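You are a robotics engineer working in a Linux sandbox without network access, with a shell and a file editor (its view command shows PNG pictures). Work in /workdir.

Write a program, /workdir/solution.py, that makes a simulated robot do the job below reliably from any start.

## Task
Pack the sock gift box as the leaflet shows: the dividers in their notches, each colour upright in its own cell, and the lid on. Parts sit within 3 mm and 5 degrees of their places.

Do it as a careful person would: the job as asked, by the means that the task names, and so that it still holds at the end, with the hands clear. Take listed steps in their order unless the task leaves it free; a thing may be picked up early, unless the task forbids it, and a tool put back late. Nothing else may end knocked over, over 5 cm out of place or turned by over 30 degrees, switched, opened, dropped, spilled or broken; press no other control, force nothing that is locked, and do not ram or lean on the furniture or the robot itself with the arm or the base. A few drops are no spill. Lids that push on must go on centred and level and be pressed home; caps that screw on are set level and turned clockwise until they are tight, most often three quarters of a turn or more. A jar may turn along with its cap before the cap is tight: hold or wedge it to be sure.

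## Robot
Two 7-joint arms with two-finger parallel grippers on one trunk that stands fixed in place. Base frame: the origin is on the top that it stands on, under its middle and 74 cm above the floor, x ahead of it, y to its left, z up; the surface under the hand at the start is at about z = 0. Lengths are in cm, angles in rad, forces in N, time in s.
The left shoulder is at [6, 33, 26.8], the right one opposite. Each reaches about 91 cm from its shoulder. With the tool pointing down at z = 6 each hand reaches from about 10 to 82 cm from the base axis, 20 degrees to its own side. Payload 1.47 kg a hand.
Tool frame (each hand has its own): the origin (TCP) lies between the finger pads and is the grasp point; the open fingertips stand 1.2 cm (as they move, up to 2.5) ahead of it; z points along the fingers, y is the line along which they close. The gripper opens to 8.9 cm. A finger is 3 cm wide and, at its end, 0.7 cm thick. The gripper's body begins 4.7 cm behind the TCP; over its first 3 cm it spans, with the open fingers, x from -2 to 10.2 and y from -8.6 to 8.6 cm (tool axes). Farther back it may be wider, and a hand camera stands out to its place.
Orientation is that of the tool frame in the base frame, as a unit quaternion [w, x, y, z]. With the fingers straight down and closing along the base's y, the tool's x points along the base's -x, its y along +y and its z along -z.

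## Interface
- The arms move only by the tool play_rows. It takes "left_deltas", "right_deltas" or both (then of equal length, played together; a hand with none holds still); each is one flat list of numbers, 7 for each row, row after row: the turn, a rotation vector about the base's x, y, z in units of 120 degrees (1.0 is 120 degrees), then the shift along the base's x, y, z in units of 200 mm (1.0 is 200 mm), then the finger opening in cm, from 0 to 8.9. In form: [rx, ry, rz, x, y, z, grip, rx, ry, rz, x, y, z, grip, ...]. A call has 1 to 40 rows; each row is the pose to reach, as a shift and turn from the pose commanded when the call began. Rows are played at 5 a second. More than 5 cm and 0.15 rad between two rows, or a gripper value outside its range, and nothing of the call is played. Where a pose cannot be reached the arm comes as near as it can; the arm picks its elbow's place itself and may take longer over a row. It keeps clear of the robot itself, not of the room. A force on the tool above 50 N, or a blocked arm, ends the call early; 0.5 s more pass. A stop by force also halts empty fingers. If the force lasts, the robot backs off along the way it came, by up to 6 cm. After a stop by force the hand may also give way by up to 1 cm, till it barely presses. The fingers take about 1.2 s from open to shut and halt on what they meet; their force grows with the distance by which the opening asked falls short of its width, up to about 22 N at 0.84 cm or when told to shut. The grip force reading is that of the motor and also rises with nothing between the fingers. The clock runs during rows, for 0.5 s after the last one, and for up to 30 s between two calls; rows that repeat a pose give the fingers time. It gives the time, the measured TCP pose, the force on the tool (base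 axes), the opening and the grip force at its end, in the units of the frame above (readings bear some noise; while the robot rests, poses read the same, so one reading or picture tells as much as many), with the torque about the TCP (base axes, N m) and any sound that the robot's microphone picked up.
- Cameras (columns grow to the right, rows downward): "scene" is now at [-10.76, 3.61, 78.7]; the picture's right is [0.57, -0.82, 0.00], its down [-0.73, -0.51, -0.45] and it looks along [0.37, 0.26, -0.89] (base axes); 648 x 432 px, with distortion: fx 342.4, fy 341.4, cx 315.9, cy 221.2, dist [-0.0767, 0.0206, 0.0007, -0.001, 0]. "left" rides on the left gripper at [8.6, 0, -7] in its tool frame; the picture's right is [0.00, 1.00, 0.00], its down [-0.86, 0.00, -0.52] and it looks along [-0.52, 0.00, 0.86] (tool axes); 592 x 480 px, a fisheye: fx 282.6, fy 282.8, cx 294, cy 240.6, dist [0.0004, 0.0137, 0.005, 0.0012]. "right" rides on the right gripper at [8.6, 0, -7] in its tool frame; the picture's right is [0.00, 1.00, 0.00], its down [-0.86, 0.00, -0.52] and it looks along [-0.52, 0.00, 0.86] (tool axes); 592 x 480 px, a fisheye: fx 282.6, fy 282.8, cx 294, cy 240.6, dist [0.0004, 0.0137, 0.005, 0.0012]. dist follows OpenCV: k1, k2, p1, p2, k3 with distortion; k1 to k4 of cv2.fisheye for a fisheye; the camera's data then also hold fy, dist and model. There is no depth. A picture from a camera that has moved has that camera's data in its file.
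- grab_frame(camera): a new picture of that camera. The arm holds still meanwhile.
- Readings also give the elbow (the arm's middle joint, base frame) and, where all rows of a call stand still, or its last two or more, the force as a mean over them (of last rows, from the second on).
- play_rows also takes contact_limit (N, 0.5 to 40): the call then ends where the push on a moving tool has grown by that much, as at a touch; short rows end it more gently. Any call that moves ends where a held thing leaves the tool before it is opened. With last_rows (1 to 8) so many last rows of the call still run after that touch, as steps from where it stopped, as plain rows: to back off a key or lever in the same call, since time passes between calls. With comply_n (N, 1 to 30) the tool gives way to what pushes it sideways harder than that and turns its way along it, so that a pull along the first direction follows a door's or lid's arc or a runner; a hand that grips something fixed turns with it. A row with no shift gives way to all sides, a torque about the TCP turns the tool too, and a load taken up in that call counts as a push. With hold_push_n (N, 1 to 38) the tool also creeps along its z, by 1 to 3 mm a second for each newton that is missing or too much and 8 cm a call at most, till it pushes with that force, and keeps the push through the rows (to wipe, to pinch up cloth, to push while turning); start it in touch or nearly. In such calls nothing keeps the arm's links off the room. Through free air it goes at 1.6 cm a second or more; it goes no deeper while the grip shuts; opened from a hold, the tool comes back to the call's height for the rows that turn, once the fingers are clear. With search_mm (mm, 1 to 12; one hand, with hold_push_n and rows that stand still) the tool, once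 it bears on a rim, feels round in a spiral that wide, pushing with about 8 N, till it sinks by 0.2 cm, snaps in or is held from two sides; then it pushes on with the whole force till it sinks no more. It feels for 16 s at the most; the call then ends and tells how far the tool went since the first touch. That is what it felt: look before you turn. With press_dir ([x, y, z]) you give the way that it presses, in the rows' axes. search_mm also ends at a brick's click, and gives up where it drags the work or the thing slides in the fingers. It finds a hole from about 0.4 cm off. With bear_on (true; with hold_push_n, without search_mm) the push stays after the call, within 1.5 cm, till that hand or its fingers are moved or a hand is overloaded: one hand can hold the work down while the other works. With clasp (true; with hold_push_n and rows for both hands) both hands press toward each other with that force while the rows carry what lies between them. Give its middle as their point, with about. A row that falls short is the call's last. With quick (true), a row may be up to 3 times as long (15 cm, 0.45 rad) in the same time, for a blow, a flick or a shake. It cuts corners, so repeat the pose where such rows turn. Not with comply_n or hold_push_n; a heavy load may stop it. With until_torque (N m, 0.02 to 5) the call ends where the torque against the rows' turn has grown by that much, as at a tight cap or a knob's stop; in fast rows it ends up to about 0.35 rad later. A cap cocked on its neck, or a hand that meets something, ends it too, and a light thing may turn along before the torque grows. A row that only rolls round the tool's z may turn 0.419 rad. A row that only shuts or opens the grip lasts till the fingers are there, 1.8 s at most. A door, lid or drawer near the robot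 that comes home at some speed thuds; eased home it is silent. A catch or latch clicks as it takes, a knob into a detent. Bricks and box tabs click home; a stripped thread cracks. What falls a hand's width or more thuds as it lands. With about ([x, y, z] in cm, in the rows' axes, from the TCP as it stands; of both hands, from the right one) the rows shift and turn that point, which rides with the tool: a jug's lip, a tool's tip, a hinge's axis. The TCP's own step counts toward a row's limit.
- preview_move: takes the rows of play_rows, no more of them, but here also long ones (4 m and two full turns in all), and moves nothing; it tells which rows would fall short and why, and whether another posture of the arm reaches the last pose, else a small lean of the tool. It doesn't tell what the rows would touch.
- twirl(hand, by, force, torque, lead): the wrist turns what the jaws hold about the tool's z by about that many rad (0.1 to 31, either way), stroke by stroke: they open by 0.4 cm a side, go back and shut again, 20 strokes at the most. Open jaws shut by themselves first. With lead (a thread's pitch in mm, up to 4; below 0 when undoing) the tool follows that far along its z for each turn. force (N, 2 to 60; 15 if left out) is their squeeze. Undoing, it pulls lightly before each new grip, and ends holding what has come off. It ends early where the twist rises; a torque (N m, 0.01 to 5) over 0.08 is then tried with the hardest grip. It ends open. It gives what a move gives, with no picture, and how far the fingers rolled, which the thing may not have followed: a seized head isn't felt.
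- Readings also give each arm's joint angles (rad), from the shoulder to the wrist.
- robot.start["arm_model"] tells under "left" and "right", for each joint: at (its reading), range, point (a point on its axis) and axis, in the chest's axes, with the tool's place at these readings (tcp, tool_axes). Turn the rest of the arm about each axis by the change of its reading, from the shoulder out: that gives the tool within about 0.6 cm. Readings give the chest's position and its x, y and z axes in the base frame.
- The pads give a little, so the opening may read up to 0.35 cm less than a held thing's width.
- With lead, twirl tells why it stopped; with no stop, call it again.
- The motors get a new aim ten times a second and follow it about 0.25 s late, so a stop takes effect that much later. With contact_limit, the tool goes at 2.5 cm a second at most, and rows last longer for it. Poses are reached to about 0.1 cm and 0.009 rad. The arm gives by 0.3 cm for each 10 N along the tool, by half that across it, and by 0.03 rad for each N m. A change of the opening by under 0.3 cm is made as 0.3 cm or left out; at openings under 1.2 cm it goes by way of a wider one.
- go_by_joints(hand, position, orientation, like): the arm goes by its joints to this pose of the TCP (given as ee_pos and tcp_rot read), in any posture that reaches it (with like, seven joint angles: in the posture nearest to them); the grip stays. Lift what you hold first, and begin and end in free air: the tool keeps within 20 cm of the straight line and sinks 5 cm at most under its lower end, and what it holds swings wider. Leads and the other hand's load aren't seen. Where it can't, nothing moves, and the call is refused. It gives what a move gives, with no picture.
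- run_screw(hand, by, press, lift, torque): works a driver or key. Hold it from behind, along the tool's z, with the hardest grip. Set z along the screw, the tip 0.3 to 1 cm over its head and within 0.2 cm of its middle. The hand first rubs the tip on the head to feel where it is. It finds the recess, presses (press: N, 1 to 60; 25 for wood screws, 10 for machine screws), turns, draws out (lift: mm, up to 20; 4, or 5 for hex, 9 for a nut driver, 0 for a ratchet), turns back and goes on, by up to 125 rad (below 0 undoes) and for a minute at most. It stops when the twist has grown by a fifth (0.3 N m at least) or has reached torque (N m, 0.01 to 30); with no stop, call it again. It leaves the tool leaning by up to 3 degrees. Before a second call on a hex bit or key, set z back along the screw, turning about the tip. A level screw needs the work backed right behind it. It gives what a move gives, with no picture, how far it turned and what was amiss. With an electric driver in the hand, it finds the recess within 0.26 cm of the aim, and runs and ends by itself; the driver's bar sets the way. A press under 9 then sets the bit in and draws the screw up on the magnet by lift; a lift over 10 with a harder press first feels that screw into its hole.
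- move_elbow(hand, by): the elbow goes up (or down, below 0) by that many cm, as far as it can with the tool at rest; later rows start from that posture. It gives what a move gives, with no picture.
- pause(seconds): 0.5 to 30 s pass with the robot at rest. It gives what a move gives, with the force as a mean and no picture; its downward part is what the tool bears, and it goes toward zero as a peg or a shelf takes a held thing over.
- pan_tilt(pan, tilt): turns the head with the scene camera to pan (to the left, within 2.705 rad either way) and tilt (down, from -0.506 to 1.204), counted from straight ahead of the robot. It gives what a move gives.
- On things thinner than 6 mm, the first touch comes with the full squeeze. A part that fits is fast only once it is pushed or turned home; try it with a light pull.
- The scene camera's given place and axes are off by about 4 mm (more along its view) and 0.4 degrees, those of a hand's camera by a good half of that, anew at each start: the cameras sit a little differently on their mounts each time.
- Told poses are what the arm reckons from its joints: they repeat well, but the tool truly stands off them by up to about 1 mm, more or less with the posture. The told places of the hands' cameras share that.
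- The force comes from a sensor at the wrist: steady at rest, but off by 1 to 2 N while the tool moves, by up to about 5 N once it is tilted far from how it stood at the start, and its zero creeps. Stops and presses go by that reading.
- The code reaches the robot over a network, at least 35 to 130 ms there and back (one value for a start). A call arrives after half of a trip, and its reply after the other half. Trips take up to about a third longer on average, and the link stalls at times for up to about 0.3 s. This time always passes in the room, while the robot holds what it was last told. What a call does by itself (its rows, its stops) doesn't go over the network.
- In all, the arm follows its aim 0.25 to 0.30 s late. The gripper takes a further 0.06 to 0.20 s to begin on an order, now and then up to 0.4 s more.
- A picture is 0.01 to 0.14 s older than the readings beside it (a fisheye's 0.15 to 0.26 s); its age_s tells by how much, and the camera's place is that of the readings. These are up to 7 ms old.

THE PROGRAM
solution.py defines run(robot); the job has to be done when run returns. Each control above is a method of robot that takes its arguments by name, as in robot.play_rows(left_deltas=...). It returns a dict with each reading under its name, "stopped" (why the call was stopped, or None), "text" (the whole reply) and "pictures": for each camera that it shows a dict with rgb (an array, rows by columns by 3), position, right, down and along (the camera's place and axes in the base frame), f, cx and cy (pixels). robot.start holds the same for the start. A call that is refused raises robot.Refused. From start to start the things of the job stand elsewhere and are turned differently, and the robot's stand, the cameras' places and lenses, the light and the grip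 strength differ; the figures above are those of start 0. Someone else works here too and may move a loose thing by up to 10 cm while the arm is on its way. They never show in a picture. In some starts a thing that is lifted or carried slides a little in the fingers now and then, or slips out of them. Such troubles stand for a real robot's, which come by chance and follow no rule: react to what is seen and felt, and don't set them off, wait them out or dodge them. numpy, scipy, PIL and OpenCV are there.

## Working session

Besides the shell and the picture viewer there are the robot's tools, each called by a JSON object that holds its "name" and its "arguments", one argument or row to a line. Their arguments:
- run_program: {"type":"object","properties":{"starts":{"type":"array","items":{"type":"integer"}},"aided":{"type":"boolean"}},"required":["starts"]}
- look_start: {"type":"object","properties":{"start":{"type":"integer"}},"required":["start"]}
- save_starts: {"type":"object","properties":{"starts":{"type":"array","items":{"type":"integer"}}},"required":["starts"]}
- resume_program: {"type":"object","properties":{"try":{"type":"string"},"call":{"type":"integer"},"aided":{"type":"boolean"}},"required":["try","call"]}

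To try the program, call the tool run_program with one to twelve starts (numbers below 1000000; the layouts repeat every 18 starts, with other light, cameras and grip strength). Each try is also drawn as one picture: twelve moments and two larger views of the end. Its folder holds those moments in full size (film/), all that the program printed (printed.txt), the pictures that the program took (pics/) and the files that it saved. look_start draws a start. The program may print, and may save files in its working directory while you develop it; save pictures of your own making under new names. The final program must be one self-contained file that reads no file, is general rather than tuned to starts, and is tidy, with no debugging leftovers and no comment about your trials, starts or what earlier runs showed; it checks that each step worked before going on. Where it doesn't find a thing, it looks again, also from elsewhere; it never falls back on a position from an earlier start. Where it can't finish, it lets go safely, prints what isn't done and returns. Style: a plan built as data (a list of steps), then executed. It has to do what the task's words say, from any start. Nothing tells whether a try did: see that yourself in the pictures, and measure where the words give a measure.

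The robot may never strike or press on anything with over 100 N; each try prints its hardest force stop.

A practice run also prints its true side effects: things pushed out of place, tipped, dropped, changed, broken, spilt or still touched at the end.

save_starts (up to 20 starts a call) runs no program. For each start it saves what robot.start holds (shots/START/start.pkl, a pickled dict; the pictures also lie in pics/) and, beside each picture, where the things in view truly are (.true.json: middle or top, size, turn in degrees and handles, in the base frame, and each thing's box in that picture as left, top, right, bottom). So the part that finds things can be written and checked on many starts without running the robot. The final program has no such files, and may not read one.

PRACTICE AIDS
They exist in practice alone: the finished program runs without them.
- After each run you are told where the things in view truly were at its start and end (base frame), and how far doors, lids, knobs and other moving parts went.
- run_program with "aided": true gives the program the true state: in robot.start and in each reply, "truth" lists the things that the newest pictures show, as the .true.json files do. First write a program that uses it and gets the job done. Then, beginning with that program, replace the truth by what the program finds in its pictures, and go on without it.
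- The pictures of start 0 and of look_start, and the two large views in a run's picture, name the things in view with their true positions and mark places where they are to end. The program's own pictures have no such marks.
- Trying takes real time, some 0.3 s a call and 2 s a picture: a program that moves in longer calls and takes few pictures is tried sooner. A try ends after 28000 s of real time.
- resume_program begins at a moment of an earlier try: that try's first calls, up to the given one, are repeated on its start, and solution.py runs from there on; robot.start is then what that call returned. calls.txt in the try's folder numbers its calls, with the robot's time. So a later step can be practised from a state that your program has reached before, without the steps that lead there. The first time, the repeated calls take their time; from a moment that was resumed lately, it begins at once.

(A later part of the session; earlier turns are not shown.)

```bash
cd /workdir && wc -l src/*.py && cat src/a_core.py src/b_fit.py
```

```text
  238 src/a_core.py
  167 src/b_fit.py
  458 src/c_parts.py
  162 src/d_arm.py
  607 src/e_pack.py
   57 src/z_dev.py
 1689 total
import itertools

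import cv2
import numpy as np
from scipy.ndimage import uniform_filter
from scipy.spatial.transform import Rotation

# ---------------------------------------------------------------- geometry

X, Y, Z = np.eye(3)


def unit(v):
    return v / np.maximum(np.linalg.norm(v, axis=-1, keepdims=True), 1e-9)


def wrap(angle, period=2 * np.pi):
    return (angle + period / 2) % period - period / 2


def pose(shift=(0, 0, 0), turn=(0, 0, 0)):
    """A 4 x 4 pose from a shift and a rotation vector."""
    T = np.eye(4)
    T[:3, :3] = cv2.Rodrigues(np.array(turn, float))[0]
    T[:3, 3] = shift
    return T


def flat(x, y, z=0.0, yaw=0.0):
    return pose((x, y, z), (0, 0, yaw))


def inverse(T):
    return np.linalg.inv(T)


def place(T, points):
    return np.asarray(points, float) @ T[:3, :3].T + T[:3, 3]


def place_all(poses, points):
    """The points as each of many poses places them."""
    return points @ poses[:, :3, :3].transpose(0, 2, 1) + poses[:, None, :3, 3]


def changed(T, frame, changes):
    """T shifted and turned in that frame by each row of `changes`."""
    steps = np.tile(np.eye(4), (len(changes), 1, 1))
    steps[:, :3, 3], steps[:, :3, :3] = changes[:, :3], Rotation.from_rotvec(changes[:, 3:]).as_matrix()
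    return frame @ steps @ inverse(frame) @ T


def turn_of(T):
    return Rotation.from_matrix(T[:3, :3]).as_rotvec()


def yaw_of(T):
    return np.arctan2(T[1, 0], T[0, 0])


def tilt_of(T):
    """The angle between T's z axis and straight up."""
    return np.arccos(np.clip(T[2, 2], -1, 1))


def raised(T, by):
    return pose((0, 0, by)) @ T


def backed(T, by):
    return T @ pose((0, 0, -by))


def apart(A, B):
    """Distance (cm) and angle (rad) between two poses."""
    return np.linalg.norm(A[:3, 3] - B[:3, 3]), np.linalg.norm(turn_of(A @ inverse(B)))


def turned_alike(A, B):
    return (A[:3, :3] * B[:3, :3]).sum() > 1 + 2 * np.cos(0.4)


def between(A, B, share):
    change = inverse(A) @ B
    return A @ pose(share * change[:3, 3], share * turn_of(change))


def tool_down(x, y, z, heading=0.0, lean=0.0):
    """Fingers down; the hand camera looks along the heading, and the fingers lean that way."""
    return flat(x, y, z, heading) @ pose(turn=(0, np.pi - lean, 0))


def level_grid(height, step, centre=(25, 20), half=(33, 56)):
    """Points of a level plane, by default over the table in front of the robot; rows run along x, columns along y."""
    xs, ys = (c + step * np.arange(-round(h / step), round(h / step) + 1) for c, h in zip(centre, half))
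    return np.stack(np.meshgrid(xs, ys, [height], indexing="ij"), -1)[:, :, 0]


GROUND = level_grid(0, 1)


def on_map(values, points):
    """What a map laid out like GROUND holds under these points."""
    cells = np.int32(np.round(points[:, :2] - GROUND[0, 0, :2]))
    return values[tuple(np.clip(cells, 0, np.subtract(values.shape, 1)).T)]


# ------------------------------------------------------------ the hand (cm, tool frame)

WIDE = 8.9      # the widest opening
WRIST = 25.0    # how far the wrist lies behind the grasp point
CLEAR = 17.0    # at this height of the grasp point, the fingers pass over everything


def lattice(*axes):
    return np.array(list(itertools.product(*axes)), float)


def fingertip(opening):
    return 2.5 - 1.3 * (max(opening, 0) / WIDE) ** 2.5


def finger_pieces(opening):
    """Points on the convex pieces of both fingers: tip, shank and link."""
    tip, inner, across = fingertip(opening), opening / 2, (-1.5, 0, 1.5)
    pieces = [lattice(across, (inner, inner + 0.7), (tip, tip - 0.9, tip - 1.7)),
              lattice(across, (inner, inner + 1.15), (tip - 1.7, tip - 3.3, tip - 5)),
              np.vstack([lattice(across, (inner + 0.3, inner + 1.9), [tip - 4.5]),
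                         lattice(across, (inner + 0.3, max(5.5, inner + 4)), [-4.7])])]
    return [piece * [1, side, 1] for piece in pieces for side in (1, -1)]


HAND_BODY = np.vstack([lattice((-2, 2), (-8.6, -4, 0, 4, 8.6), (-4.7, -7.7)), lattice((6, 10.2), (-2.5, 2.5), (-4.7, -9)),
                       lattice((-4, 4), (-4, 4), (-10, -17, -WRIST))])


# ------------------------------------------------------------------ pictures


class Eye:
    """What is learnt about one camera: how it sits on its mount and how it shows the table."""

    def __init__(self):
        self.mount = np.zeros(6)
        self.table = None


class View:
    """One picture. Its colours are taken relative to the table's, which cancels light and colour cast."""

    def __init__(self, picture, eye, fingers=()):
        self.lens, self.eye, self.on_hand = picture, eye, picture["model"] == "fisheye"
        self.told = np.eye(4)
        axes = np.array([picture["right"], picture["down"], picture["along"]], float).T
        self.told[:3, :3] = Rotation.from_matrix(axes).as_matrix()
        self.told[:3, 3] = picture["position"]
        raw = cv2.GaussianBlur(picture["rgb"].astype(np.float32), (0, 0), 0.6) + 1
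        self.shows = self._unhidden(raw.shape[:2], fingers)
        self.rgb = raw / self._table_colour(raw)
        self.tone = self._tone(self.rgb)
        bright = np.log(self.rgb.sum(-1))
        self.relief = (bright - cv2.GaussianBlur(bright, (0, 0), 3)) * self.shows

    def _unhidden(self, shape, fingers):
        """1 where the picture shows the room, 0 where it shows the camera's own hand or the rim of its lens."""
        shows = np.ones(shape, np.float32)
        for piece in fingers:
            cv2.fillConvexPoly(shows, cv2.convexHull(np.int32(self.project(piece).round())), 0)
        if self.on_hand:
            rows, columns = np.indices(shape)
            shows[np.hypot(columns - self.lens["cx"], rows - self.lens["cy"]) > 1.08 * self.lens["f"]] = 0
            shows[rows > self.lens["cy"] + 0.6 * self.lens["f"]] = 0
        return cv2.erode(shows, np.ones((7, 7)), borderValue=0)

    @staticmethod
    def _tone(rgb):
        """Log ratios red : green and green : blue, and log brightness."""
        r, g, b = np.moveaxis(np.log(rgb), -1, 0)
        return np.stack([r - g, g - b, (r + g + b) / 3], -1)

    def _table_colour(self, raw):
        eye = self.eye
        seen = self.at(raw, level_grid(0, 0.5, (28, 20), (26, 46))).reshape(-1, 3)
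        seen = seen[seen.min(1) > 8]
        hue = self._tone(seen)[:, :2]
        if eye.table is None:
            browns = np.arange(0.12, 0.6, 0.02)
            count = cv2.GaussianBlur(np.histogram2d(*hue.T, bins=[browns, browns])[0], (0, 0), 1)
            commonest = browns[list(np.unravel_index(count.argmax(), count.shape))] + 0.01
            eye.table = np.median(seen[np.abs(hue - commonest).max(1) < 0.05], 0)
        bare = seen[np.abs(hue - self._tone(eye.table)[:2]).max(1) < 0.06]
        gain = np.median(bare.sum(1)) / eye.table.sum() if len(bare) > 200 else 1.0
        return (eye.table * gain).astype(np.float32)

    def camera(self, mount=None):
        mount = self.eye.mount if mount is None else mount
        return self.told @ pose(mount[:3], mount[3:])

    def position(self):
        return self.camera()[:3, 3]

    def project(self, points, camera=None):
        camera = self.camera() if camera is None else camera
        x, y, z = np.moveaxis((points - camera[:3, 3]) @ camera[:3, :3], -1, 0)
        lens = self.lens
        k = lens["dist"]
        if lens["model"] == "fisheye":
            r = np.maximum(np.hypot(x, y), 1e-9)
            t = np.minimum(np.arctan2(r, z), 1.5)
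            s = t * (1 + t ** 2 * (k[0] + t ** 2 * (k[1] + t ** 2 * (k[2] + t ** 2 * k[3])))) / r
            u, v = x * s, y * s
        else:
            a, b = x / np.maximum(z, 1e-3), y / np.maximum(z, 1e-3)
            r2 = np.minimum(a * a + b * b, 3.0)
            s = 1 + r2 * (k[0] + r2 * (k[1] + r2 * k[4]))
            u = a * s + 2 * k[2] * a * b + k[3] * (r2 + 2 * a * a)
            v = b * s + k[2] * (r2 + 2 * b * b) + 2 * k[3] * a * b
        return np.stack([lens["f"] * u + lens["cx"], lens["fy"] * v + lens["cy"]], -1)

    @staticmethod
    def sample(image, pixels):
        grid = np.clip(pixels, -9, 2000).astype(np.float32)
        grid = grid.reshape(-1, pixels.shape[-2], 2)
        out = cv2.remap(image, grid, None, cv2.INTER_LINEAR)
        return out.reshape(pixels.shape[:-1] + image.shape[2:])

    def at(self, image, points):
        """The image's values where these points of the room show."""
        return self.sample(image, self.project(points))

    def from_above(self, image, height, step):
        """The image laid onto the level plane at that height."""
        return self.at(image, level_grid(height, step))

    def like(self, colour):
        """How well each pixel matches a colour, from 0 to 1."""
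        mean, spread = TONES[colour]
        return self.shows * np.exp(-(((self.tone - np.float32(mean)) / np.float32(spread)) ** 2).sum(-1) ** 2 / 4)


# -------------------------------------------------- fitting outlines to pictures
# An outline is an array (n, 3, 3): points on edges, each with a neighbour along
# its edge and a neighbour just outside the face that the edge bounds.


def edge(a, b, outward, step=0.35):
    a, b = np.array(a, float), np.array(b, float)
    n = max(2, int(np.linalg.norm(b - a) / step))
    points = a + (np.arange(n)[:, None] + 0.5) / n * (b - a)
    return np.stack([points, points + 0.05 * unit(b - a), points + 0.05 * np.array(outward, float)], 1)


def strip(a, b, width, step=0.35):
    """Both long edges of a level strip."""
    a, b = np.array(a, float), np.array(b, float)
    side = np.cross(Z, unit(b - a))
    return np.concatenate([edge(a + s * width / 2 * side, b + s * width / 2 * side, s * side, step) for s in (1, -1)])


def crosswise(outline):
    """Which points lie on edges that do not run along x."""
    return np.abs(outline[:, 1, 0] - outline[:, 0, 0]) < 0.01


class Evidence:
    """An outline in one picture. `model(x)` gives the outline in the base frame and the camera's pose
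    for the unknowns x. The grey `field` falls across the edges, by `contrast` at least."""

    def __init__(self, view, field, model, contrast=0.12):
        self.view, self.field, self.model, self.contrast = view, field, model, contrast

    def seek(self, x, reach):
        """Looks for each edge within `reach` pixels of where x puts it."""
        at, along, out = np.moveaxis(self.view.project(*self.model(x)), 1, 0)
        along = unit(along - at)
        normal = along[:, ::-1] * [1, -1]
        self.normal = normal * np.where(((out - at) * normal).sum(1) < 0, -1, 1)[:, None]
        steps = np.arange(-reach - 1.5, reach + 1.6, 0.5)
        line = at[:, None] + steps[:, None] * self.normal[:, None]
        values = sum(self.view.sample(self.field, line + s * along[:, None]) for s in (-1, 0, 1)) / 3
        fall, steps = values[:, :-4] - values[:, 4:], steps[2:-2]
        peak = (fall[:, 1:-1] >= fall[:, :-2]) & (fall[:, 1:-1] > fall[:, 2:])
        strength = peak * np.minimum(fall[:, 1:-1], 4 * self.contrast)
        best = (strength / (1 + (steps[1:-1] / reach) ** 2)).argmax(1) + 1
        before, top, after = (fall[np.arange(len(at)), best + d] for d in (-1, 0, 1))
        offset = steps[best] + 0.25 * np.clip((after - before) / np.maximum(2 * top - before - after, 1e-6), -1, 1)
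        self.inside = self.view.sample(self.view.shows, at) > 0.5
        self.found = self.inside & (strength[np.arange(len(at)), best - 1] > self.contrast)
        self.marks = at + offset[:, None] * self.normal

    def misses(self, x):
        outline, camera = self.model(x)
        return ((self.view.project(outline[:, 0], camera) - self.marks) * self.normal).sum(1)

    def hits(self, x):
        return self.found & (np.abs(self.misses(x)) < 1.0)


def fit(evidence, spread, reaches=(7, 4, 2, 2), start=None):
    """The unknowns that lay all outlines onto their edges; `spread` is how far from zero each may well be."""
    spread = np.array(spread, float)
    x = np.zeros(len(spread)) if start is None else np.array(start, float)
    for reach in reaches:
        for e in evidence:
            e.seek(x, reach)
        found = np.concatenate([e.found for e in evidence])
        misses = lambda x: np.concatenate([e.misses(x) for e in evidence])[found]
        r = misses(x)
        slope = np.stack([(misses(x + d) - r) / 1e-4 for d in 1e-4 * np.eye(len(x))], 1)
        step = np.zeros(len(x))
        for scale in reach * np.array([0.6, 0.4, 0.3, 0.25, 0.25]):
            weighted = slope.T / (1 + ((r + slope @ step) / scale) ** 2) ** 2
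            step = -np.linalg.solve(weighted @ slope + np.diag(spread ** -2), weighted @ r + x / spread ** 2)
        x = x + step
    return x


def align(edges, views, guess, frame, spread, starts=((0,) * 6,), reach=9):
    """The pose near the guess that suits the pictures best, and how well they bear it out, from 0 to 1.

    The pose may shift and turn in `frame` by about `spread`. `edges(view, pose)` gives an outline and its field,
    which is searched within `reach` pixels."""
    free = np.flatnonzero(spread)
    basis, spread = np.eye(6)[free], np.array(spread)[free]

    def moved(x):
        change = x @ basis
        return frame @ pose(change[:3], change[3:]) @ inverse(frame) @ guess

    def evidence_in(view, outline, field):
        return Evidence(view, field, lambda x: (place(moved(x), outline), view.camera()), 0.1)

    shown = [edges(view, guess) for view in views]
    evidence = [evidence_in(view, *both) for view, both in zip(views, shown)]
    across = np.concatenate([crosswise(outline) for outline, _ in shown])
    results = []
    for start in starts:
        x = fit(evidence[:1], spread, [r for r in (9, 5) if r <= reach], basis @ start)
        x = fit(evidence, spread, [r for r in (6, 4, 3, 2, 2) if r <= reach], x)
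        hits, inside = np.concatenate([e.hits(x) for e in evidence]), np.concatenate([e.inside for e in evidence])
        sides, ends = (hits[m].sum() / max(inside[m].sum(), least) for m, least in ((~across, 20), (across, 8)))
        results.append((sides + ends / 2, moved(x), min(sides, 2.2 * ends) if across.any() else sides))
    return max(results, key=lambda result: result[0])[1:]


def sweep(score, guess, frame, spans, steps):
    """The best pose and its score, on a grid of shifts and turns in that frame and then on finer ones round the best."""
    counts, steps = np.round(np.divide(spans, steps)), np.array(steps, float)
    for _ in range(3):
        poses = changed(guess, frame, lattice(*(step * np.arange(-n, n + 1) for n, step in zip(counts, steps))))
        scores = score(poses)
        guess, counts, steps = poses[scores.argmax()], np.minimum(counts, 3), steps / 2.5
    return guess, scores.max()


def evolve(score, poses):
    """The best pose and its score, found by scattering ever closer round the best of a crowd of poses."""
    chance = np.random.default_rng(0)
    for reach in np.tile(np.geomspace(0.8, 0.04, 12), 2):
        best = poses[np.argsort(score(poses))[-40:]]
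        changes = chance.normal(size=(800, 6)) * chance.random((800, 6)) * reach * [2, 1, 1, 0.8, 0.25, 0.25]
        poses = np.concatenate([best, np.repeat(best, 20, 0) @ changed(np.eye(4), np.eye(4), changes)])
    scores = score(poses)
    return poses[scores.argmax()], scores.max()


def search(layers, free, pattern, size, step, yaws):
    """The best match of a pattern in images laid out by View.from_above, as a pose on the table and a score.

    Only what a map marks as `free` counts. `pattern(u, v)` gives, for each image, its weights at points of
    its own frame within `size` of its middle."""
    layers = [layer * cv2.resize(np.float32(free), layer.shape[::-1]) for layer in layers]
    gx, gy, _ = np.moveaxis(level_grid(0, step, (0, 0), (size, size)), -1, 0)
    places, matches = level_grid(0, step).reshape(-1, 3), []
    for yaw in yaws:
        c, s = np.cos(yaw), np.sin(yaw)
        score = sum(cv2.filter2D(np.float32(layer), -1, np.float32(kernel), borderType=cv2.BORDER_CONSTANT)
                    for layer, kernel in zip(layers, pattern(c * gx + s * gy, c * gy - s * gx)))
        matches.append((flat(*places[score.argmax()], yaw), score.max()))
    return max(matches, key=lambda match: match[1])


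def share(mask):
    """Weights that take the mean over a mask."""
    return mask / max(mask.sum(), 1e-6)


def off_rectangle(u, v, half_u, half_v):
    """Distance outside a rectangle, negative inside."""
    du, dv = np.abs(u) - half_u, np.abs(v) - half_v
    return np.hypot(np.maximum(du, 0), np.maximum(dv, 0)) + np.minimum(np.maximum(du, dv), 0)


def likeness(samples, reference):
    """Correlation of each set of samples (points by channels) with the reference."""
    a, b = (s - s.mean(-2, keepdims=True) for s in (samples, reference))
    return (a * b).sum((-1, -2)) / np.sqrt((a * a).sum((-1, -2)) * (b * b).sum((-1, -2)) + 1e-6)


def thin_lines(view, field, height, step):
    """Where the field stands out in lines up to about 6 mm wide, seen from above."""
    fine = view.from_above(field, height, step / 3)
    lines = cv2.morphologyEx(fine, cv2.MORPH_TOPHAT, cv2.getStructuringElement(cv2.MORPH_ELLIPSE, (9, 9)))
    lines = cv2.dilate(np.clip(lines / 0.45, 0, 1), np.ones((3, 3)))
    return cv2.resize(lines, level_grid(height, step).shape[1::-1], interpolation=cv2.INTER_AREA)
```

```bash
cd /workdir && cat src/c_parts.py
```

```text
# --------------------------------------------------------------- the parts (cm)
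# Each part's frame lies in the middle of its underside, x along its length. The box's y points away from the robot.
# A shape is (half length, half width, rounding, height); a solid is a pose with a shape.

PITCH, FLOOR, SHOULDER, RIM = 5.8, 0.4, 3.0, 4.4    # cell spacing; heights of the floor, the red wall and the liner
BOX_SHAPE, SLOT_SHAPE = (12.25, 6.45, 0, RIM), (5, 1.7, 0, 1.7)    # a slot is the rack's piece round one divider
HALF_TURNS = [flat(0, 0), flat(0, 0, 0, np.pi)]
LEANS = (0, 0.26, -0.26)
SLIDES = [(0, 0, down, 0, tilt, 0) for down in (0, 0.45) for tilt in (0, 0.09, -0.09, 0.2, -0.2)]    # in the tool's frame

COLOURS = ("red", "orange", "yellow", "green", "white", "blue", "pink", "purple")    # back row, then front row, from the left

# Colours relative to the table: middle and spread of View.tone.
TONES = {
    "red": ((0.85, -0.23, -0.45), (0.28, 0.16, 0.9)),
    "orange": ((0.43, 0.5, -0.1), (0.16, 0.22, 0.8)),
    "yellow": ((-0.06, 0.8, 0.0), (0.11, 0.3, 0.8)),
    "green": ((-0.72, 0.22, -0.3), (0.3, 0.25, 1.0)),
    "white": ((-0.21, -0.18, 0.5), (0.1, 0.11, 0.7)),
    "blue": ((-0.52, -0.72, -0.3), (0.25, 0.3, 1.0)),
    "pink": ((0.24, -0.39, 0.25), (0.18, 0.16, 0.8)),
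    "purple": ((0.12, -0.84, -0.35), (0.22, 0.28, 1.0)),
    "liner": ((0.03, 0.4, 0.45), (0.14, 0.2, 0.45)),
    "floor": ((0.92, -0.13, -0.15), (0.25, 0.18, 0.8)),
    "ribbon": ((0.02, 0.6, 0.4), (0.11, 0.24, 0.5)),
    "card": ((-0.16, -0.1, 0.6), (0.1, 0.13, 0.6)),
}

RIM_OUTLINE = np.concatenate(
    [strip([c - 2.3, s * 5.85, RIM], [c + 2.3, s * 5.85, RIM], 0.4) for s in (1, -1) for c in (-8.7, -2.9, 2.9, 8.7)] +
    [strip([s * 11.65, c - 2.3, RIM], [s * 11.65, c + 2.3, RIM], 0.4) for s in (1, -1) for c in (-2.9, 2.9)])


def clearance(points, solids):
    """Distance of each point from the nearest solid, negative inside it."""
    distance = np.full(points.shape[:-1], np.inf)
    for T, (half_u, half_v, rounding, height) in solids:
        u, v, w = np.moveaxis(place(inverse(T), points), -1, 0)
        beside = off_rectangle(u, v, half_u, half_v) - rounding
        distance = np.minimum(distance, off_rectangle(np.maximum(beside + 50, 0), w - height / 2, 50, height / 2))
    return distance


def lies(T):
    return tilt_of(T) > 0.9


def level_change(T, x):
    return T @ flat(x[0], x[1], 0, x[2])


def arc(radius, z, start, end):
    """Points on a level arc between two angles in degrees."""
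    return np.array([(radius * np.cos(a), radius * np.sin(a), z) for a in np.radians(np.linspace(start, end, 7))])


def in_sight(view, points, solids):
    """Which of the points those solids do not hide."""
    rays = points + np.geomspace(0.01, 0.8, 24)[:, None, None] * (view.position() - points)
    return clearance(rays, solids).min(0) > 0.1


class Box:
    """The box, measured by its liner's rim and by the dividers among its `contents`."""

    def __init__(self):
        self.pose, self.contents = None, []

    def solid(self):
        return self.pose, BOX_SHAPE

    def walls(self):
        return ([(self.pose @ flat(0, s * 6.05), (12.25, 0.4, 0, RIM)) for s in (1, -1)] +
                [(self.pose @ flat(s * 11.85, 0), (0.4, 6.45, 0, RIM)) for s in (1, -1)])

    def holds(self, T):
        return clearance(raised(T, 1)[None, :3, 3], [self.solid()])[0] < 0

    def refine(self, view, guess, covers=()):
        """Its pose near the guess, or None. `covers` are solids that may hide some of it."""
        tops = [place(part.seat, part.top) for part in self.contents if isinstance(part, Divider)]
        rolls = [(guess @ part.seat, part.shape) for part in self.contents if isinstance(part, Roll)]
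        outline = np.concatenate([RIM_OUTLINE, *tops])
        outline = outline[in_sight(view, place(guess, outline[:, 0]), rolls + list(covers))]
        rim = Evidence(view, view.rgb[..., 1], lambda x: (place(level_change(guess, x), outline) + x[3] * Z, view.camera()))
        x = fit([rim], [1, 1, 0.1, 0.03 if view.eye.mount.any() else 0.5], (10, 7, 4, 2, 2))
        hits, across = rim.hits(x), crosswise(outline)
        if hits.sum() < max(50, 0.4 * rim.inside.sum()) or min(hits[across].sum(), hits[~across].sum()) < 10:
            return None
        return level_change(guess, x)

    def find(self, view, covers=()):
        def pattern(u, v):
            d = off_rectangle(u, v, 11.65, 5.85)
            return share(np.abs(d) < 0.4) - share(np.abs(d - 1.6) < 0.4), 0.3 * (share(d < -1) - share(np.abs(d - 2.5) < 0.5))

        gold = view.like("liner") * view.rgb[..., 1]
        layers = thin_lines(view, gold, RIM, 0.4), view.from_above(view.like("floor"), RIM, 0.4)
        guess, score = search(layers, [[1]], pattern, 16.5, 0.4, np.radians(np.arange(-180, 0, 2.5)))
        return self.refine(view, guess, covers) if score > 0.2 else None

    def see(self, view, covers=()):
        """Its pose in that view, even if it has been moved, or None."""
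        found = None if self.pose is None else self.refine(view, self.pose, covers)
        return self.find(view, covers) if found is None else found


class Part:
    """Something to pack. `seat` is its place in the box, `pose` where it is, if that is known, else `near` may tell about where.

    Each kind gives its shape, its `width` between the fingers, the openings to take it and to `release` it,
    the height of its underside over the seat for the last look (`approach`), the `turns` that leave it the same,
    the `pushes` (N) that seat it and the `nudges` to try where it does not go in. Its `grips` for the way to its seat,
    and each hand's `lying_grips`, are (cost, tool pose in its own frame); `end_grip` is for taking it over when it lies."""

    turns, lying_grips, relay_grips, contrast = HALF_TURNS, {}, (), 0.5

    def __init__(self, name, seat):
        self.name, self.seat, self.pose, self.near = name, seat, None, None

    def lose(self, near):
        self.pose, self.near = None, near[:3, 3]

    def fallen(self, T):
        """Whether in that pose it has to be set up again before it can go to its seat."""
        return lies(T)

    def passed_on(self, T):
        """Whether from that pose it may have to go from hand to hand."""
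        return lies(T)

    def entry(self, grip, troubles=0):
        """The poses over its seat through which it goes in."""
        return [flat(0, 0, RIM + 0.4 - self.seat[2, 3])]

    def at_grip(self, view, guess):
        """Its pose between the open fingers, or None if it is not there."""
        return guess

    def seated(self, views, seat):
        """Its pose near its seat, or None."""
        return self.refine(views[0], seat)

    def confirmed(self, views, guesses):
        """Its pose near one of the guesses if two views agree on it, which shows that the height is right; else None."""
        for guess in guesses:
            found = [T for T in (self.refine(view, guess) for view in views) if T is not None]
            for A, B in itertools.combinations(found, 2):
                if apart(A, B)[0] < 0.5:
                    return A
        return None

    def showing(self, view, others):
        """Where its colour shows: one image for the points `inside` and one for those `outside`."""
        return [view.like(self.name)] * 2

    def facing(self, poses, eye):
        """The poses mirrored so that the eye lies on the positive side of each axis."""
        signs = np.sign(np.einsum("nij,ni->nj", poses[:, :3, :3], eye - poses[:, :3, 3]) + 1e-9)
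        return poses * np.column_stack([signs, np.ones(len(poses))])[:, None]

    def seek(self, views, site, free, others):
        """Its pose, however it may lie, from several views of a site, or None. It is where a map is `free` and `others` are not.

        Seen `facing`, one of the sets of points `inside` shows its colour and none of the sets `outside` does; they count
        from its middle. It may be hidden in a `few` of the views."""
        fields = [[cv2.GaussianBlur(image, (0, 0), 0.8) for image in self.showing(view, others)] for view in views]
        few = max(0, len(views) - 3) * 2 // 3
        room = np.array([level_grid(z, 0.25, site[:2], (20, 20)) for z in np.arange(0.2, 13, 0.4)])
        shown = np.sort([view.at(images[0], room) for view, images in zip(views, fields)], 0)[few] > 0.4
        points, rarity = room[shown], 1 / uniform_filter(np.float32(shown), (9, 15, 15))[shown]
        rarity *= on_map(free, points) & (clearance(points, others) > 0.3)
        if np.count_nonzero(rarity) < 30:
            return None

        def contrasts(poses):
            for view, images in zip(views, fields):
                faced = self.facing(poses, view.position())
                yield np.subtract(*(np.max([view.at(image, place_all(faced, points)).mean(1) for points in sets], 0)
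                                    for image, sets in zip(images, (self.inside, self.outside))))

        def score(poses):
            contrast, core = np.sort(list(contrasts(poses)), 0)[few:].mean(0), place_all(poses, self.core)
            return (contrast - (clearance(core, others) < 0.1).mean(1) - np.maximum(0, -core[..., 2].min(1)) +
                    0.05 * np.abs(poses[:, 2, 2]))

        chance, count = np.random.default_rng(0), 12000
        first, second = chance.choice(points, (2, 20 * count), p=rarity / rarity.sum())
        close = np.argsort(np.linalg.norm(second - first, axis=1) > 2 * np.abs(self.inside[0]).max(), kind="stable")[:count]
        first, (dx, dy, dz) = first[close], (second - first)[close].T
        angles = np.column_stack([np.arctan2(dy, dx), -np.arctan2(dz, np.hypot(dx, dy)) * chance.random(count),
                                  chance.uniform(-np.pi, np.pi, count)])
        poses = np.tile(np.eye(4), (count, 1, 1))
        poses[:, :3, :3] = Rotation.from_euler("ZYX", angles).as_matrix()
        poses[:, :3, 3] = first - np.einsum("nij,nj->ni", poses[:, :3, :3], chance.choice(self.inside[0], count))
        middle, contrast = evolve(score, poses)
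        note("    seek %.2f" % contrast, len(points), np.ravel(list(contrasts(middle[None]))))
        clearest = [views[k] for k in np.argsort(np.ravel(list(contrasts(middle[None]))))[few:]]
        return self.settled(clearest, middle) if contrast > self.contrast else None

    def in_hand(self, views, guess, tool):
        """Its pose between the fingers, where it may have slid since it was taken, or None."""
        found, support = align(self.edges, views, guess, tool, [0.5, 0.03, 0.5, 0, 0.1, 0.005], SLIDES)
        note("    support %.2f" % support)
        return found if support > 0.4 else None


class Divider(Part):
    HEIGHT, RACK_FLOOR = 3.8, 1.2
    width, opening, release, approach, pushes = 0.3, 2.2, 2.0, 4.8, (4, 7)
    nudges = [(0, 0), (0.1, 0.1), (-0.1, -0.1), (0.1, -0.1), (-0.1, 0.1)]

    def __init__(self, name, seat, length):
        super().__init__(name, seat)
        self.length, self.shape = length, (length / 2, 0.15, 0, self.HEIGHT)
        self.top = np.concatenate([strip([c - 2.4, 0, self.HEIGHT], [c + 2.4, 0, self.HEIGHT], 0.3, 0.25)
                                   for c in np.arange(3 - length / 2, length / 2 - 2, PITCH)])
        # A short one is held off its middle, where it crosses the long one.
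        offsets = {0: 0.2, -2: 0, 2: 0.5, -4: 0.5, 4: 0.8} if length > 3 * PITCH else {2.9: 0, 3.7: 0.3, -2.9: 1, -3.7: 1.2}
        self.grips = [(cost, tool_down(offset, 0, 4.2, 0, lean)) for offset, cost in offsets.items() for lean in LEANS]
        self.grips += [(cost + 3, tool_down(offset, 0, 5.2)) for offset, cost in offsets.items()]
        # One that lies flat is taken by its edges.
        self.lying_grips = {"left": [(cost, pose((offset * length, 0, 1.9), (roll, 0, 0)) @ backed(tool_down(0, 0, 0, 0, lean), 2.2))
                                     for offset, cost in {0: 0, -0.36: 1, -0.18: 2}.items()
                                     for roll in (np.pi / 2, -np.pi / 2) for lean in (0, 0.3, 0.6)]}
        self.relay_grips = [(0, tool_down(1.2 - length / 2, 0, 4.2))]
        self.end_grip = tool_down(-length / 2, 0, self.HEIGHT / 2, np.pi, -np.pi / 2)
        half, along = length / 2, np.linspace(0.3 - length / 2, length / 2 - 0.3, 12)
        self.core = lattice(along[::3], [0], (-1.5, 1.5))
        top, face = lattice(np.linspace(0.3 - half, half - 0.3, 30), [0], [1.9]), lattice(along, [0.15], (-1.6, 0, 1.6))
        self.inside = [np.vstack([top, face[::7]]), face]    # the face of an upright one lies in shade
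        self.outside = [lattice(along, [-0.45], [2.2]), lattice(along, [0.45], [-2.2]),
                        *(lattice([end, 1.03 * end], [0], (0, 1.9)) for end in (half + 0.4, -half - 0.4))]

    def passed_on(self, T):
        return tilt_of(T) > 0.1

    def entry(self, grip, troubles=0):
        """One end goes in first, aslant, and leans on the red wall, which leaves the other end room.
        That is the end farther from the grip, unless this has failed twice."""
        side = (-1 if grip[0, 3] > 0 else 1) * (-1) ** (troubles // 2)
        corner = flat(side * self.length / 2, 0)
        return [corner @ pose((side * x, 0, z), (0, side * tilt, 0)) @ inverse(corner) for x, z, tilt in (
            (-0.27, 4.4, 0.14), (-0.27, 1.6, 0.14), (0.26, 1.6, 0.14), (0.45, 2.2, 0), (0.35, 2.2, 0))]

    @staticmethod
    def card(view):
        return view.like("card") * np.clip(view.rgb[..., 2] * 1.5 - 1.8, 0, 1)

    def showing(self, view, others):
        """The other dividers' top edges do not speak for it, and nothing of them speaks against it."""
        card = self.card(view)
        tops, bodies = np.zeros((2, *card.shape), np.uint8)
        for T, (half, _, _, height) in others:
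            if height == self.HEIGHT:
                top, foot = (np.int32(view.project(place(T, lattice(np.linspace(-half, half, 9), [0], [z]))).round()) for z in (height, 0))
                cv2.polylines(tops, [top], False, 1, 9)
                cv2.fillPoly(bodies, [np.vstack([top, foot[::-1]])], 1)
        return np.where(tops, cv2.morphologyEx(card, cv2.MORPH_OPEN, np.ones((9, 9))), card), np.where(tops | bodies, 0, card)

    def settled(self, views, middle):
        """Its pose from that of its middle. If its face is in shade, it stands upright; if it lies, its slots tell which edge is the top."""
        def slots(T):
            points = lattice((-PITCH, 0, PITCH), [0], (2.6, 3, 3.4)) if self.length > 3 * PITCH else lattice([0], [0], (0.4, 0.8, 1.2))
            return min(np.mean([view.at(view.rgb[..., 2], place(T, points + x * X)) for view in views]) for x in np.arange(-0.4, 0.5, 0.1))

        both = [backed(middle @ pose(turn=(roll, 0, 0)), self.HEIGHT / 2) for roll in (0, np.pi)]
        lit = np.mean([view.at(self.card(view), place(middle, self.inside[1])) for view in views]) > 0.6
        leans = lit and tilt_of(min(both, key=tilt_of)) > 0.25
        guess = min(both, key=slots if lit and lies(min(both, key=tilt_of)) else tilt_of)
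        if not leans:
            guess = self.rolled(guess, -np.arctan(guess[2, 1] / guess[2, 2]), self.HEIGHT)
        spread = [0.5, 0.5, 0.5, 0.1 * leans, 0.1, 0.1]
        found, support = max((align(self.edges, views, guess, backed(guess, -self.HEIGHT), spread, reach=reach) for reach in (3, 9)),
                             key=lambda result: result[1])
        note("    support %.2f" % support, lit)
        found = found if support > 0.5 else guess
        return self.rolled(found, np.arctan(found[2, 2] / found[2, 1]), self.HEIGHT / 2) if abs(found[2, 2]) < 0.17 else found

    @staticmethod
    def rolled(T, angle, height):
        """The pose turned round its length, at that height."""
        return backed(backed(T, -height) @ pose(turn=(angle, 0, 0)), height)

    def edges(self, view, T):
        """The top edge without the long one's notches, and the edges that bound it in this view."""
        eye, h, half = place(inverse(T), view.position()), self.HEIGHT, self.length / 2
        side = 0.15 * np.sign(eye[1])
        outline = [self.top]
        if abs(eye[1]) > 3:
            outline.append(edge([-half, side, 0], [half, side, 0], -Z, 0.25))
        for s in (1, -1):
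            y, z = (-side, 0) if s * eye[0] > half else (side, h)
            outline.append(edge([s * half, -0.08, z], [s * half, 0.08, z], s * X, 0.019))
            if abs(eye[1]) > 3:
                outline.append(edge([s * half, y, 0.2], [s * half, y, h - 0.3], s * X, 0.25))
        return np.concatenate(outline), 2 * (view.rgb[..., 2] / 2) ** 1.75

    def refine(self, view, guess):
        """Its pose near the guess, at that height and tilt, or None."""
        def top(view, T):
            outline, field = self.edges(view, T)
            return outline[(outline[:, 0, 2] == self.HEIGHT) | (np.abs(outline[:, 0, 1]) < 0.1)], view.rgb[..., 1]

        starts = lattice((0, 0.9, -0.9), *[[0]] * 4, (0, 0.06, -0.06))
        found, support = align(top, [view], guess, guess, [1, 0.5, 0, 0, 0, 0.05], starts)
        return found if support > 0.55 else None

    def seated(self, views, seat):
        """The notches hide its ends, so only its top is measured."""
        found, support = align(lambda view, T: (self.top, view.rgb[..., 2]), views, seat, seat, [0, 0.1, 0.3, 0, 0.05, 0.01], SLIDES[:3])
        note("    support %.2f" % support)
        return found if support > 0.4 else None

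    def find(self, view, free):
        """A divider of this length that stands in the rack."""
        def pattern(u, v):
            on, beside = np.exp(-(v / 0.3) ** 2), np.abs(np.abs(v) - 1.2) < 0.25
            along, beyond = np.abs(u) < self.length / 2, np.abs(np.abs(u) - self.length / 2 - 1.7) < 1.3
            return [share(on * along) - 0.7 * share(beside & along) - 0.9 * share(on * beyond)]

        lines = thin_lines(view, view.rgb[..., 2], self.RACK_FLOOR + self.HEIGHT, 0.33)
        guess, score = search([lines], free, pattern, self.length / 2 + 3.2, 0.33, np.radians(np.arange(-180, 0, 50 / self.length)))
        return self.refine(view, raised(guess, self.RACK_FLOOR)) if score > 0.35 else None


class Roll(Part):
    """A sock roll, named by its colour. It is measured by the spiral on its top."""

    RADIUS, HEIGHT = 2.4, 6.2
    TOP = np.array([p for p in level_grid(HEIGHT, 0.16, (0, 0), (2, 2)).reshape(-1, 3) if np.hypot(p[0], p[1]) < 1.75])
    SPIRAL = np.exp(1j * (2 * np.pi * np.hypot(TOP[:, 0], TOP[:, 1]) / 0.59 - np.arctan2(TOP[:, 1], TOP[:, 0])))
    shape, width, opening, release, approach, pushes = (0, 0, RADIUS, HEIGHT), 4.8, 7.2, 5.7, 7.0, (5,)
    nudges = [(0, 0), (0.3, 0), (-0.3, 0), (0, 0.3), (0, -0.3)]
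    turns, contrast = [flat(0, 0, 0, angle) for angle in np.radians(np.arange(0, 360, 15))], 0.4
    grips = [(0, tool_down(0, 0, 6.5, 0, lean)) for lean in LEANS]
    relay_grips = [(cost, tool_down(-0.7 * np.sin(lean), 0, z, 0, lean))
                   for z, cost in ((5, 0), (6.7, 1)) for lean in (0, 0.35, -0.35, 0.7, -0.7)]
    lying_grips = {"left": [(0, tool_down(-0.7, 0, 2, 0, np.pi / 2))], "right": [(0, tool_down(0.7, 0, 2, 0, -np.pi / 2))]}
    end_grip = tool_down(0, 0, 6.5)
    core = lattice([0], [0], (-2, 0, 2))
    inside = [np.vstack([arc(1.9, 3.1, 0, 360), arc(0.9, 3.1, 0, 360), *(arc(2.3, z, -70, 70) for z in (2.4, 1.3, -1.5, -2.5))])]
    outside = [np.vstack([arc(2.8, 3.3, 90, 270), arc(2.8, -3.3, -90, 90), lattice([0], (2.8, -2.8), (-2.5, -1.5, 1.5, 2.5))])]

    def fallen(self, T):
        return tilt_of(T) > 0.1 or T[2, 3] > 1

    def facing(self, poses, eye):
        """Also spun round its axis, so that x points towards the eye."""
        poses = super().facing(poses, eye)
        x, y, _ = np.einsum("nij,ni->jn", poses[:, :3, :3], eye - poses[:, :3, 3])
        return poses @ changed(np.eye(4), np.eye(4), np.outer(np.arctan2(y, x), [0, 0, 0, 0, 0, 1]))

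    def settled(self, views, middle):
        """Its pose from that of its middle, with its y level."""
        axis = middle[:3, 2] * np.sign(middle[2, 2])
        turned = flat(*middle[:3, 3], np.arctan2(axis[1], axis[0])) @ pose(turn=(0, np.arccos(min(axis[2], 1)), 0))
        found = backed(turned, self.HEIGHT / 2)
        if middle[2, 3] < 2.8 and tilt_of(found) > 1.2:
            return flat(*middle[:2, 3], self.RADIUS, yaw_of(found)) @ backed(pose(turn=(0, np.pi / 2, 0)), self.HEIGHT / 2)
        return found

    def spiral_match(self, view, poses):
        seen = view.at(view.relief, place_all(poses, self.TOP))
        seen -= seen.mean(1, keepdims=True)
        return np.abs(seen @ self.SPIRAL) / np.sqrt(len(self.SPIRAL) / 2 * (seen ** 2 + 1e-5).sum(1))

    def refine(self, view, guess):
        """Its pose near the guess, at that height and tilt, or None."""
        found, score = sweep(lambda poses: self.spiral_match(view, poses), guess, guess,
                             (2.4, 2.4, 0, 0, 0, 0), (0.12, 0.12, 1, 1, 1, 1))
        tone = np.median(view.at(view.tone, place(found, self.TOP)), 0)
        colour = min(COLOURS, key=lambda name: np.linalg.norm((tone - TONES[name][0]) * [1, 1, 0.3]))
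        note("    spiral", round(score, 2), colour, tone)
        return found if score > 0.5 and colour == self.name else None

    def find(self, view, free):
        """Where its colour shows as a disc."""
        def pattern(u, v):
            return [share(np.hypot(u, v) < 2.1) - share(np.abs(np.hypot(u, v) - 3.3) < 0.5)]

        guess, score = search([view.from_above(view.like(self.name), self.HEIGHT, 0.25)], free, pattern, 4, 0.25, [0])
        if score < 0.3:
            return None
        return self.refine(view, guess) if view.on_hand else guess

    def at_grip(self, view, guess):
        """Of a lying one, the camera sees one end; the spiral tells whether that is its top."""
        if lies(guess):
            away, facing = sorted((guess, guess @ pose((0, 0, self.HEIGHT), (0, np.pi, 0))),
                                  key=lambda T: T[:3, 2] @ (view.position() - T[:3, 3]))
            return away if self.refine(view, facing) is None else facing
        self.sample = view, self.refine(view, guess)
        return self.sample[1]

    def in_hand(self, views, guess, tool):
        """Matches its top and its paper band with the picture from before it was taken."""
        before, stood = self.sample
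        eye = place(inverse(stood), before.position())
        side = np.array([(self.RADIUS * np.cos(a), self.RADIUS * np.sin(a), z) for z in np.arange(1.2, 4.7, 0.12)
                         for a in np.arctan2(eye[1], eye[0]) + np.linspace(-0.6, 0.6, 5)])

        def looks(view, poses):
            return view.at(view.relief, place_all(poses, self.TOP))[..., None], view.at(view.tone, place_all(poses, side))[..., :2]

        sight = pose(place(guess, self.HEIGHT * Z))
        across = unit(np.cross(tool[:3, 1], sight[:3, 3] - views[0].position()))
        sight[:3, :3] = np.column_stack([across, tool[:3, 1], np.cross(across, tool[:3, 1])])
        reference = looks(before, stood[None])
        found, score = sweep(lambda poses: sum(map(likeness, looks(views[0], poses), reference)) / 2, guess, sight,
                             (1.2, 0, 1.05, 0, 0.24, 0), (0.1, 1, 0.15, 1, 0.03, 1))
        note("    match", round(score, 2))
        return found if score > 0.55 else None


class Lid(Part):
    """The clear lid. It is measured by its ribbon and held by its bow."""

    TOP = 4.4
    shape, width, opening, release, approach, pushes = (12.2, 6.4, 0, TOP), 4.0, 7.0, 6.5, 4.4, (4, 10)
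    nudges = [(0, 0), (0.2, 0), (-0.2, 0), (0, 0.2), (0, -0.2)]
    grips = [(0, tool_down(0, 0, 6.9, np.pi / 2))]
    core = lattice((-10, 10), (-5, 5), [0])
    inside = [np.vstack([lattice((-11.6, -9, -6, -3.5, 3.5, 6, 9, 11.6), (-0.3, 0.3), [0]), lattice((-0.3, 0.3), (-5.8, -3.5, 3.5, 5.8), [0])])]
    outside = [np.vstack([lattice((-11.6, -8, -4, 4, 8, 11.6), (-1, 1), [0]), lattice((-1, 1), (-5.8, -4, 4, 5.8), [0])])]

    def showing(self, view, others):
        return [view.like("ribbon")] * 2

    def settled(self, views, middle):
        """Its pose from that of its ribbon's crossing."""
        guess = backed(min((middle @ pose(turn=(roll, 0, 0)) for roll in (0, np.pi)), key=tilt_of), self.TOP)
        found, support = align(self.edges, views, guess, guess, [0.5, 0.5, 0.5, 0.1, 0.1, 0.1])
        return found if support > 0.45 else None

    def edges(self, view, T):
        z = self.TOP
        outline = [piece for s in (1, -1) for piece in (
            strip([s * 3.2, 0, z], [s * 11.8, 0, z], 1.2), edge([s * 12.25, -0.45, z], [s * 12.25, 0.45, z], s * X, 0.08),
            strip([0, s * 2.8, z], [0, s * 6.1, z], 1.2, 0.2), edge([-0.45, s * 6.45, z], [0.45, s * 6.45, z], s * Y, 0.08))]
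        return np.concatenate(outline), view.rgb[..., 1] - view.rgb[..., 2]

    def refine(self, view, guess):
        """Its pose near the guess, at that height and tilt, or None."""
        found, support = align(self.edges, [view], guess, guess, [1, 1, 0.03, 0, 0, 0.1], lattice(*[(0, 0.9, -0.9)] * 2, *[[0]] * 4))
        return found if support > 0.45 else None

    def find(self, view, free):
        def pattern(u, v):
            d = np.minimum(off_rectangle(u, v, 12, 0), off_rectangle(u, v, 0, 6.2))
            away = np.hypot(u, v) > 3.5
            return [0.8 * share(d < 0.55) + 0.2 * share(np.hypot(u, v) < 1.8) - share(away & (np.abs(d - 1.5) < 0.4))]

        gold = view.from_above(view.like("ribbon"), self.TOP, 0.4)
        guess, score = search([gold], free, pattern, 14.5, 0.4, np.radians(np.arange(-180, 0, 3)))
        return self.refine(view, guess) if score > 0.3 else None
```

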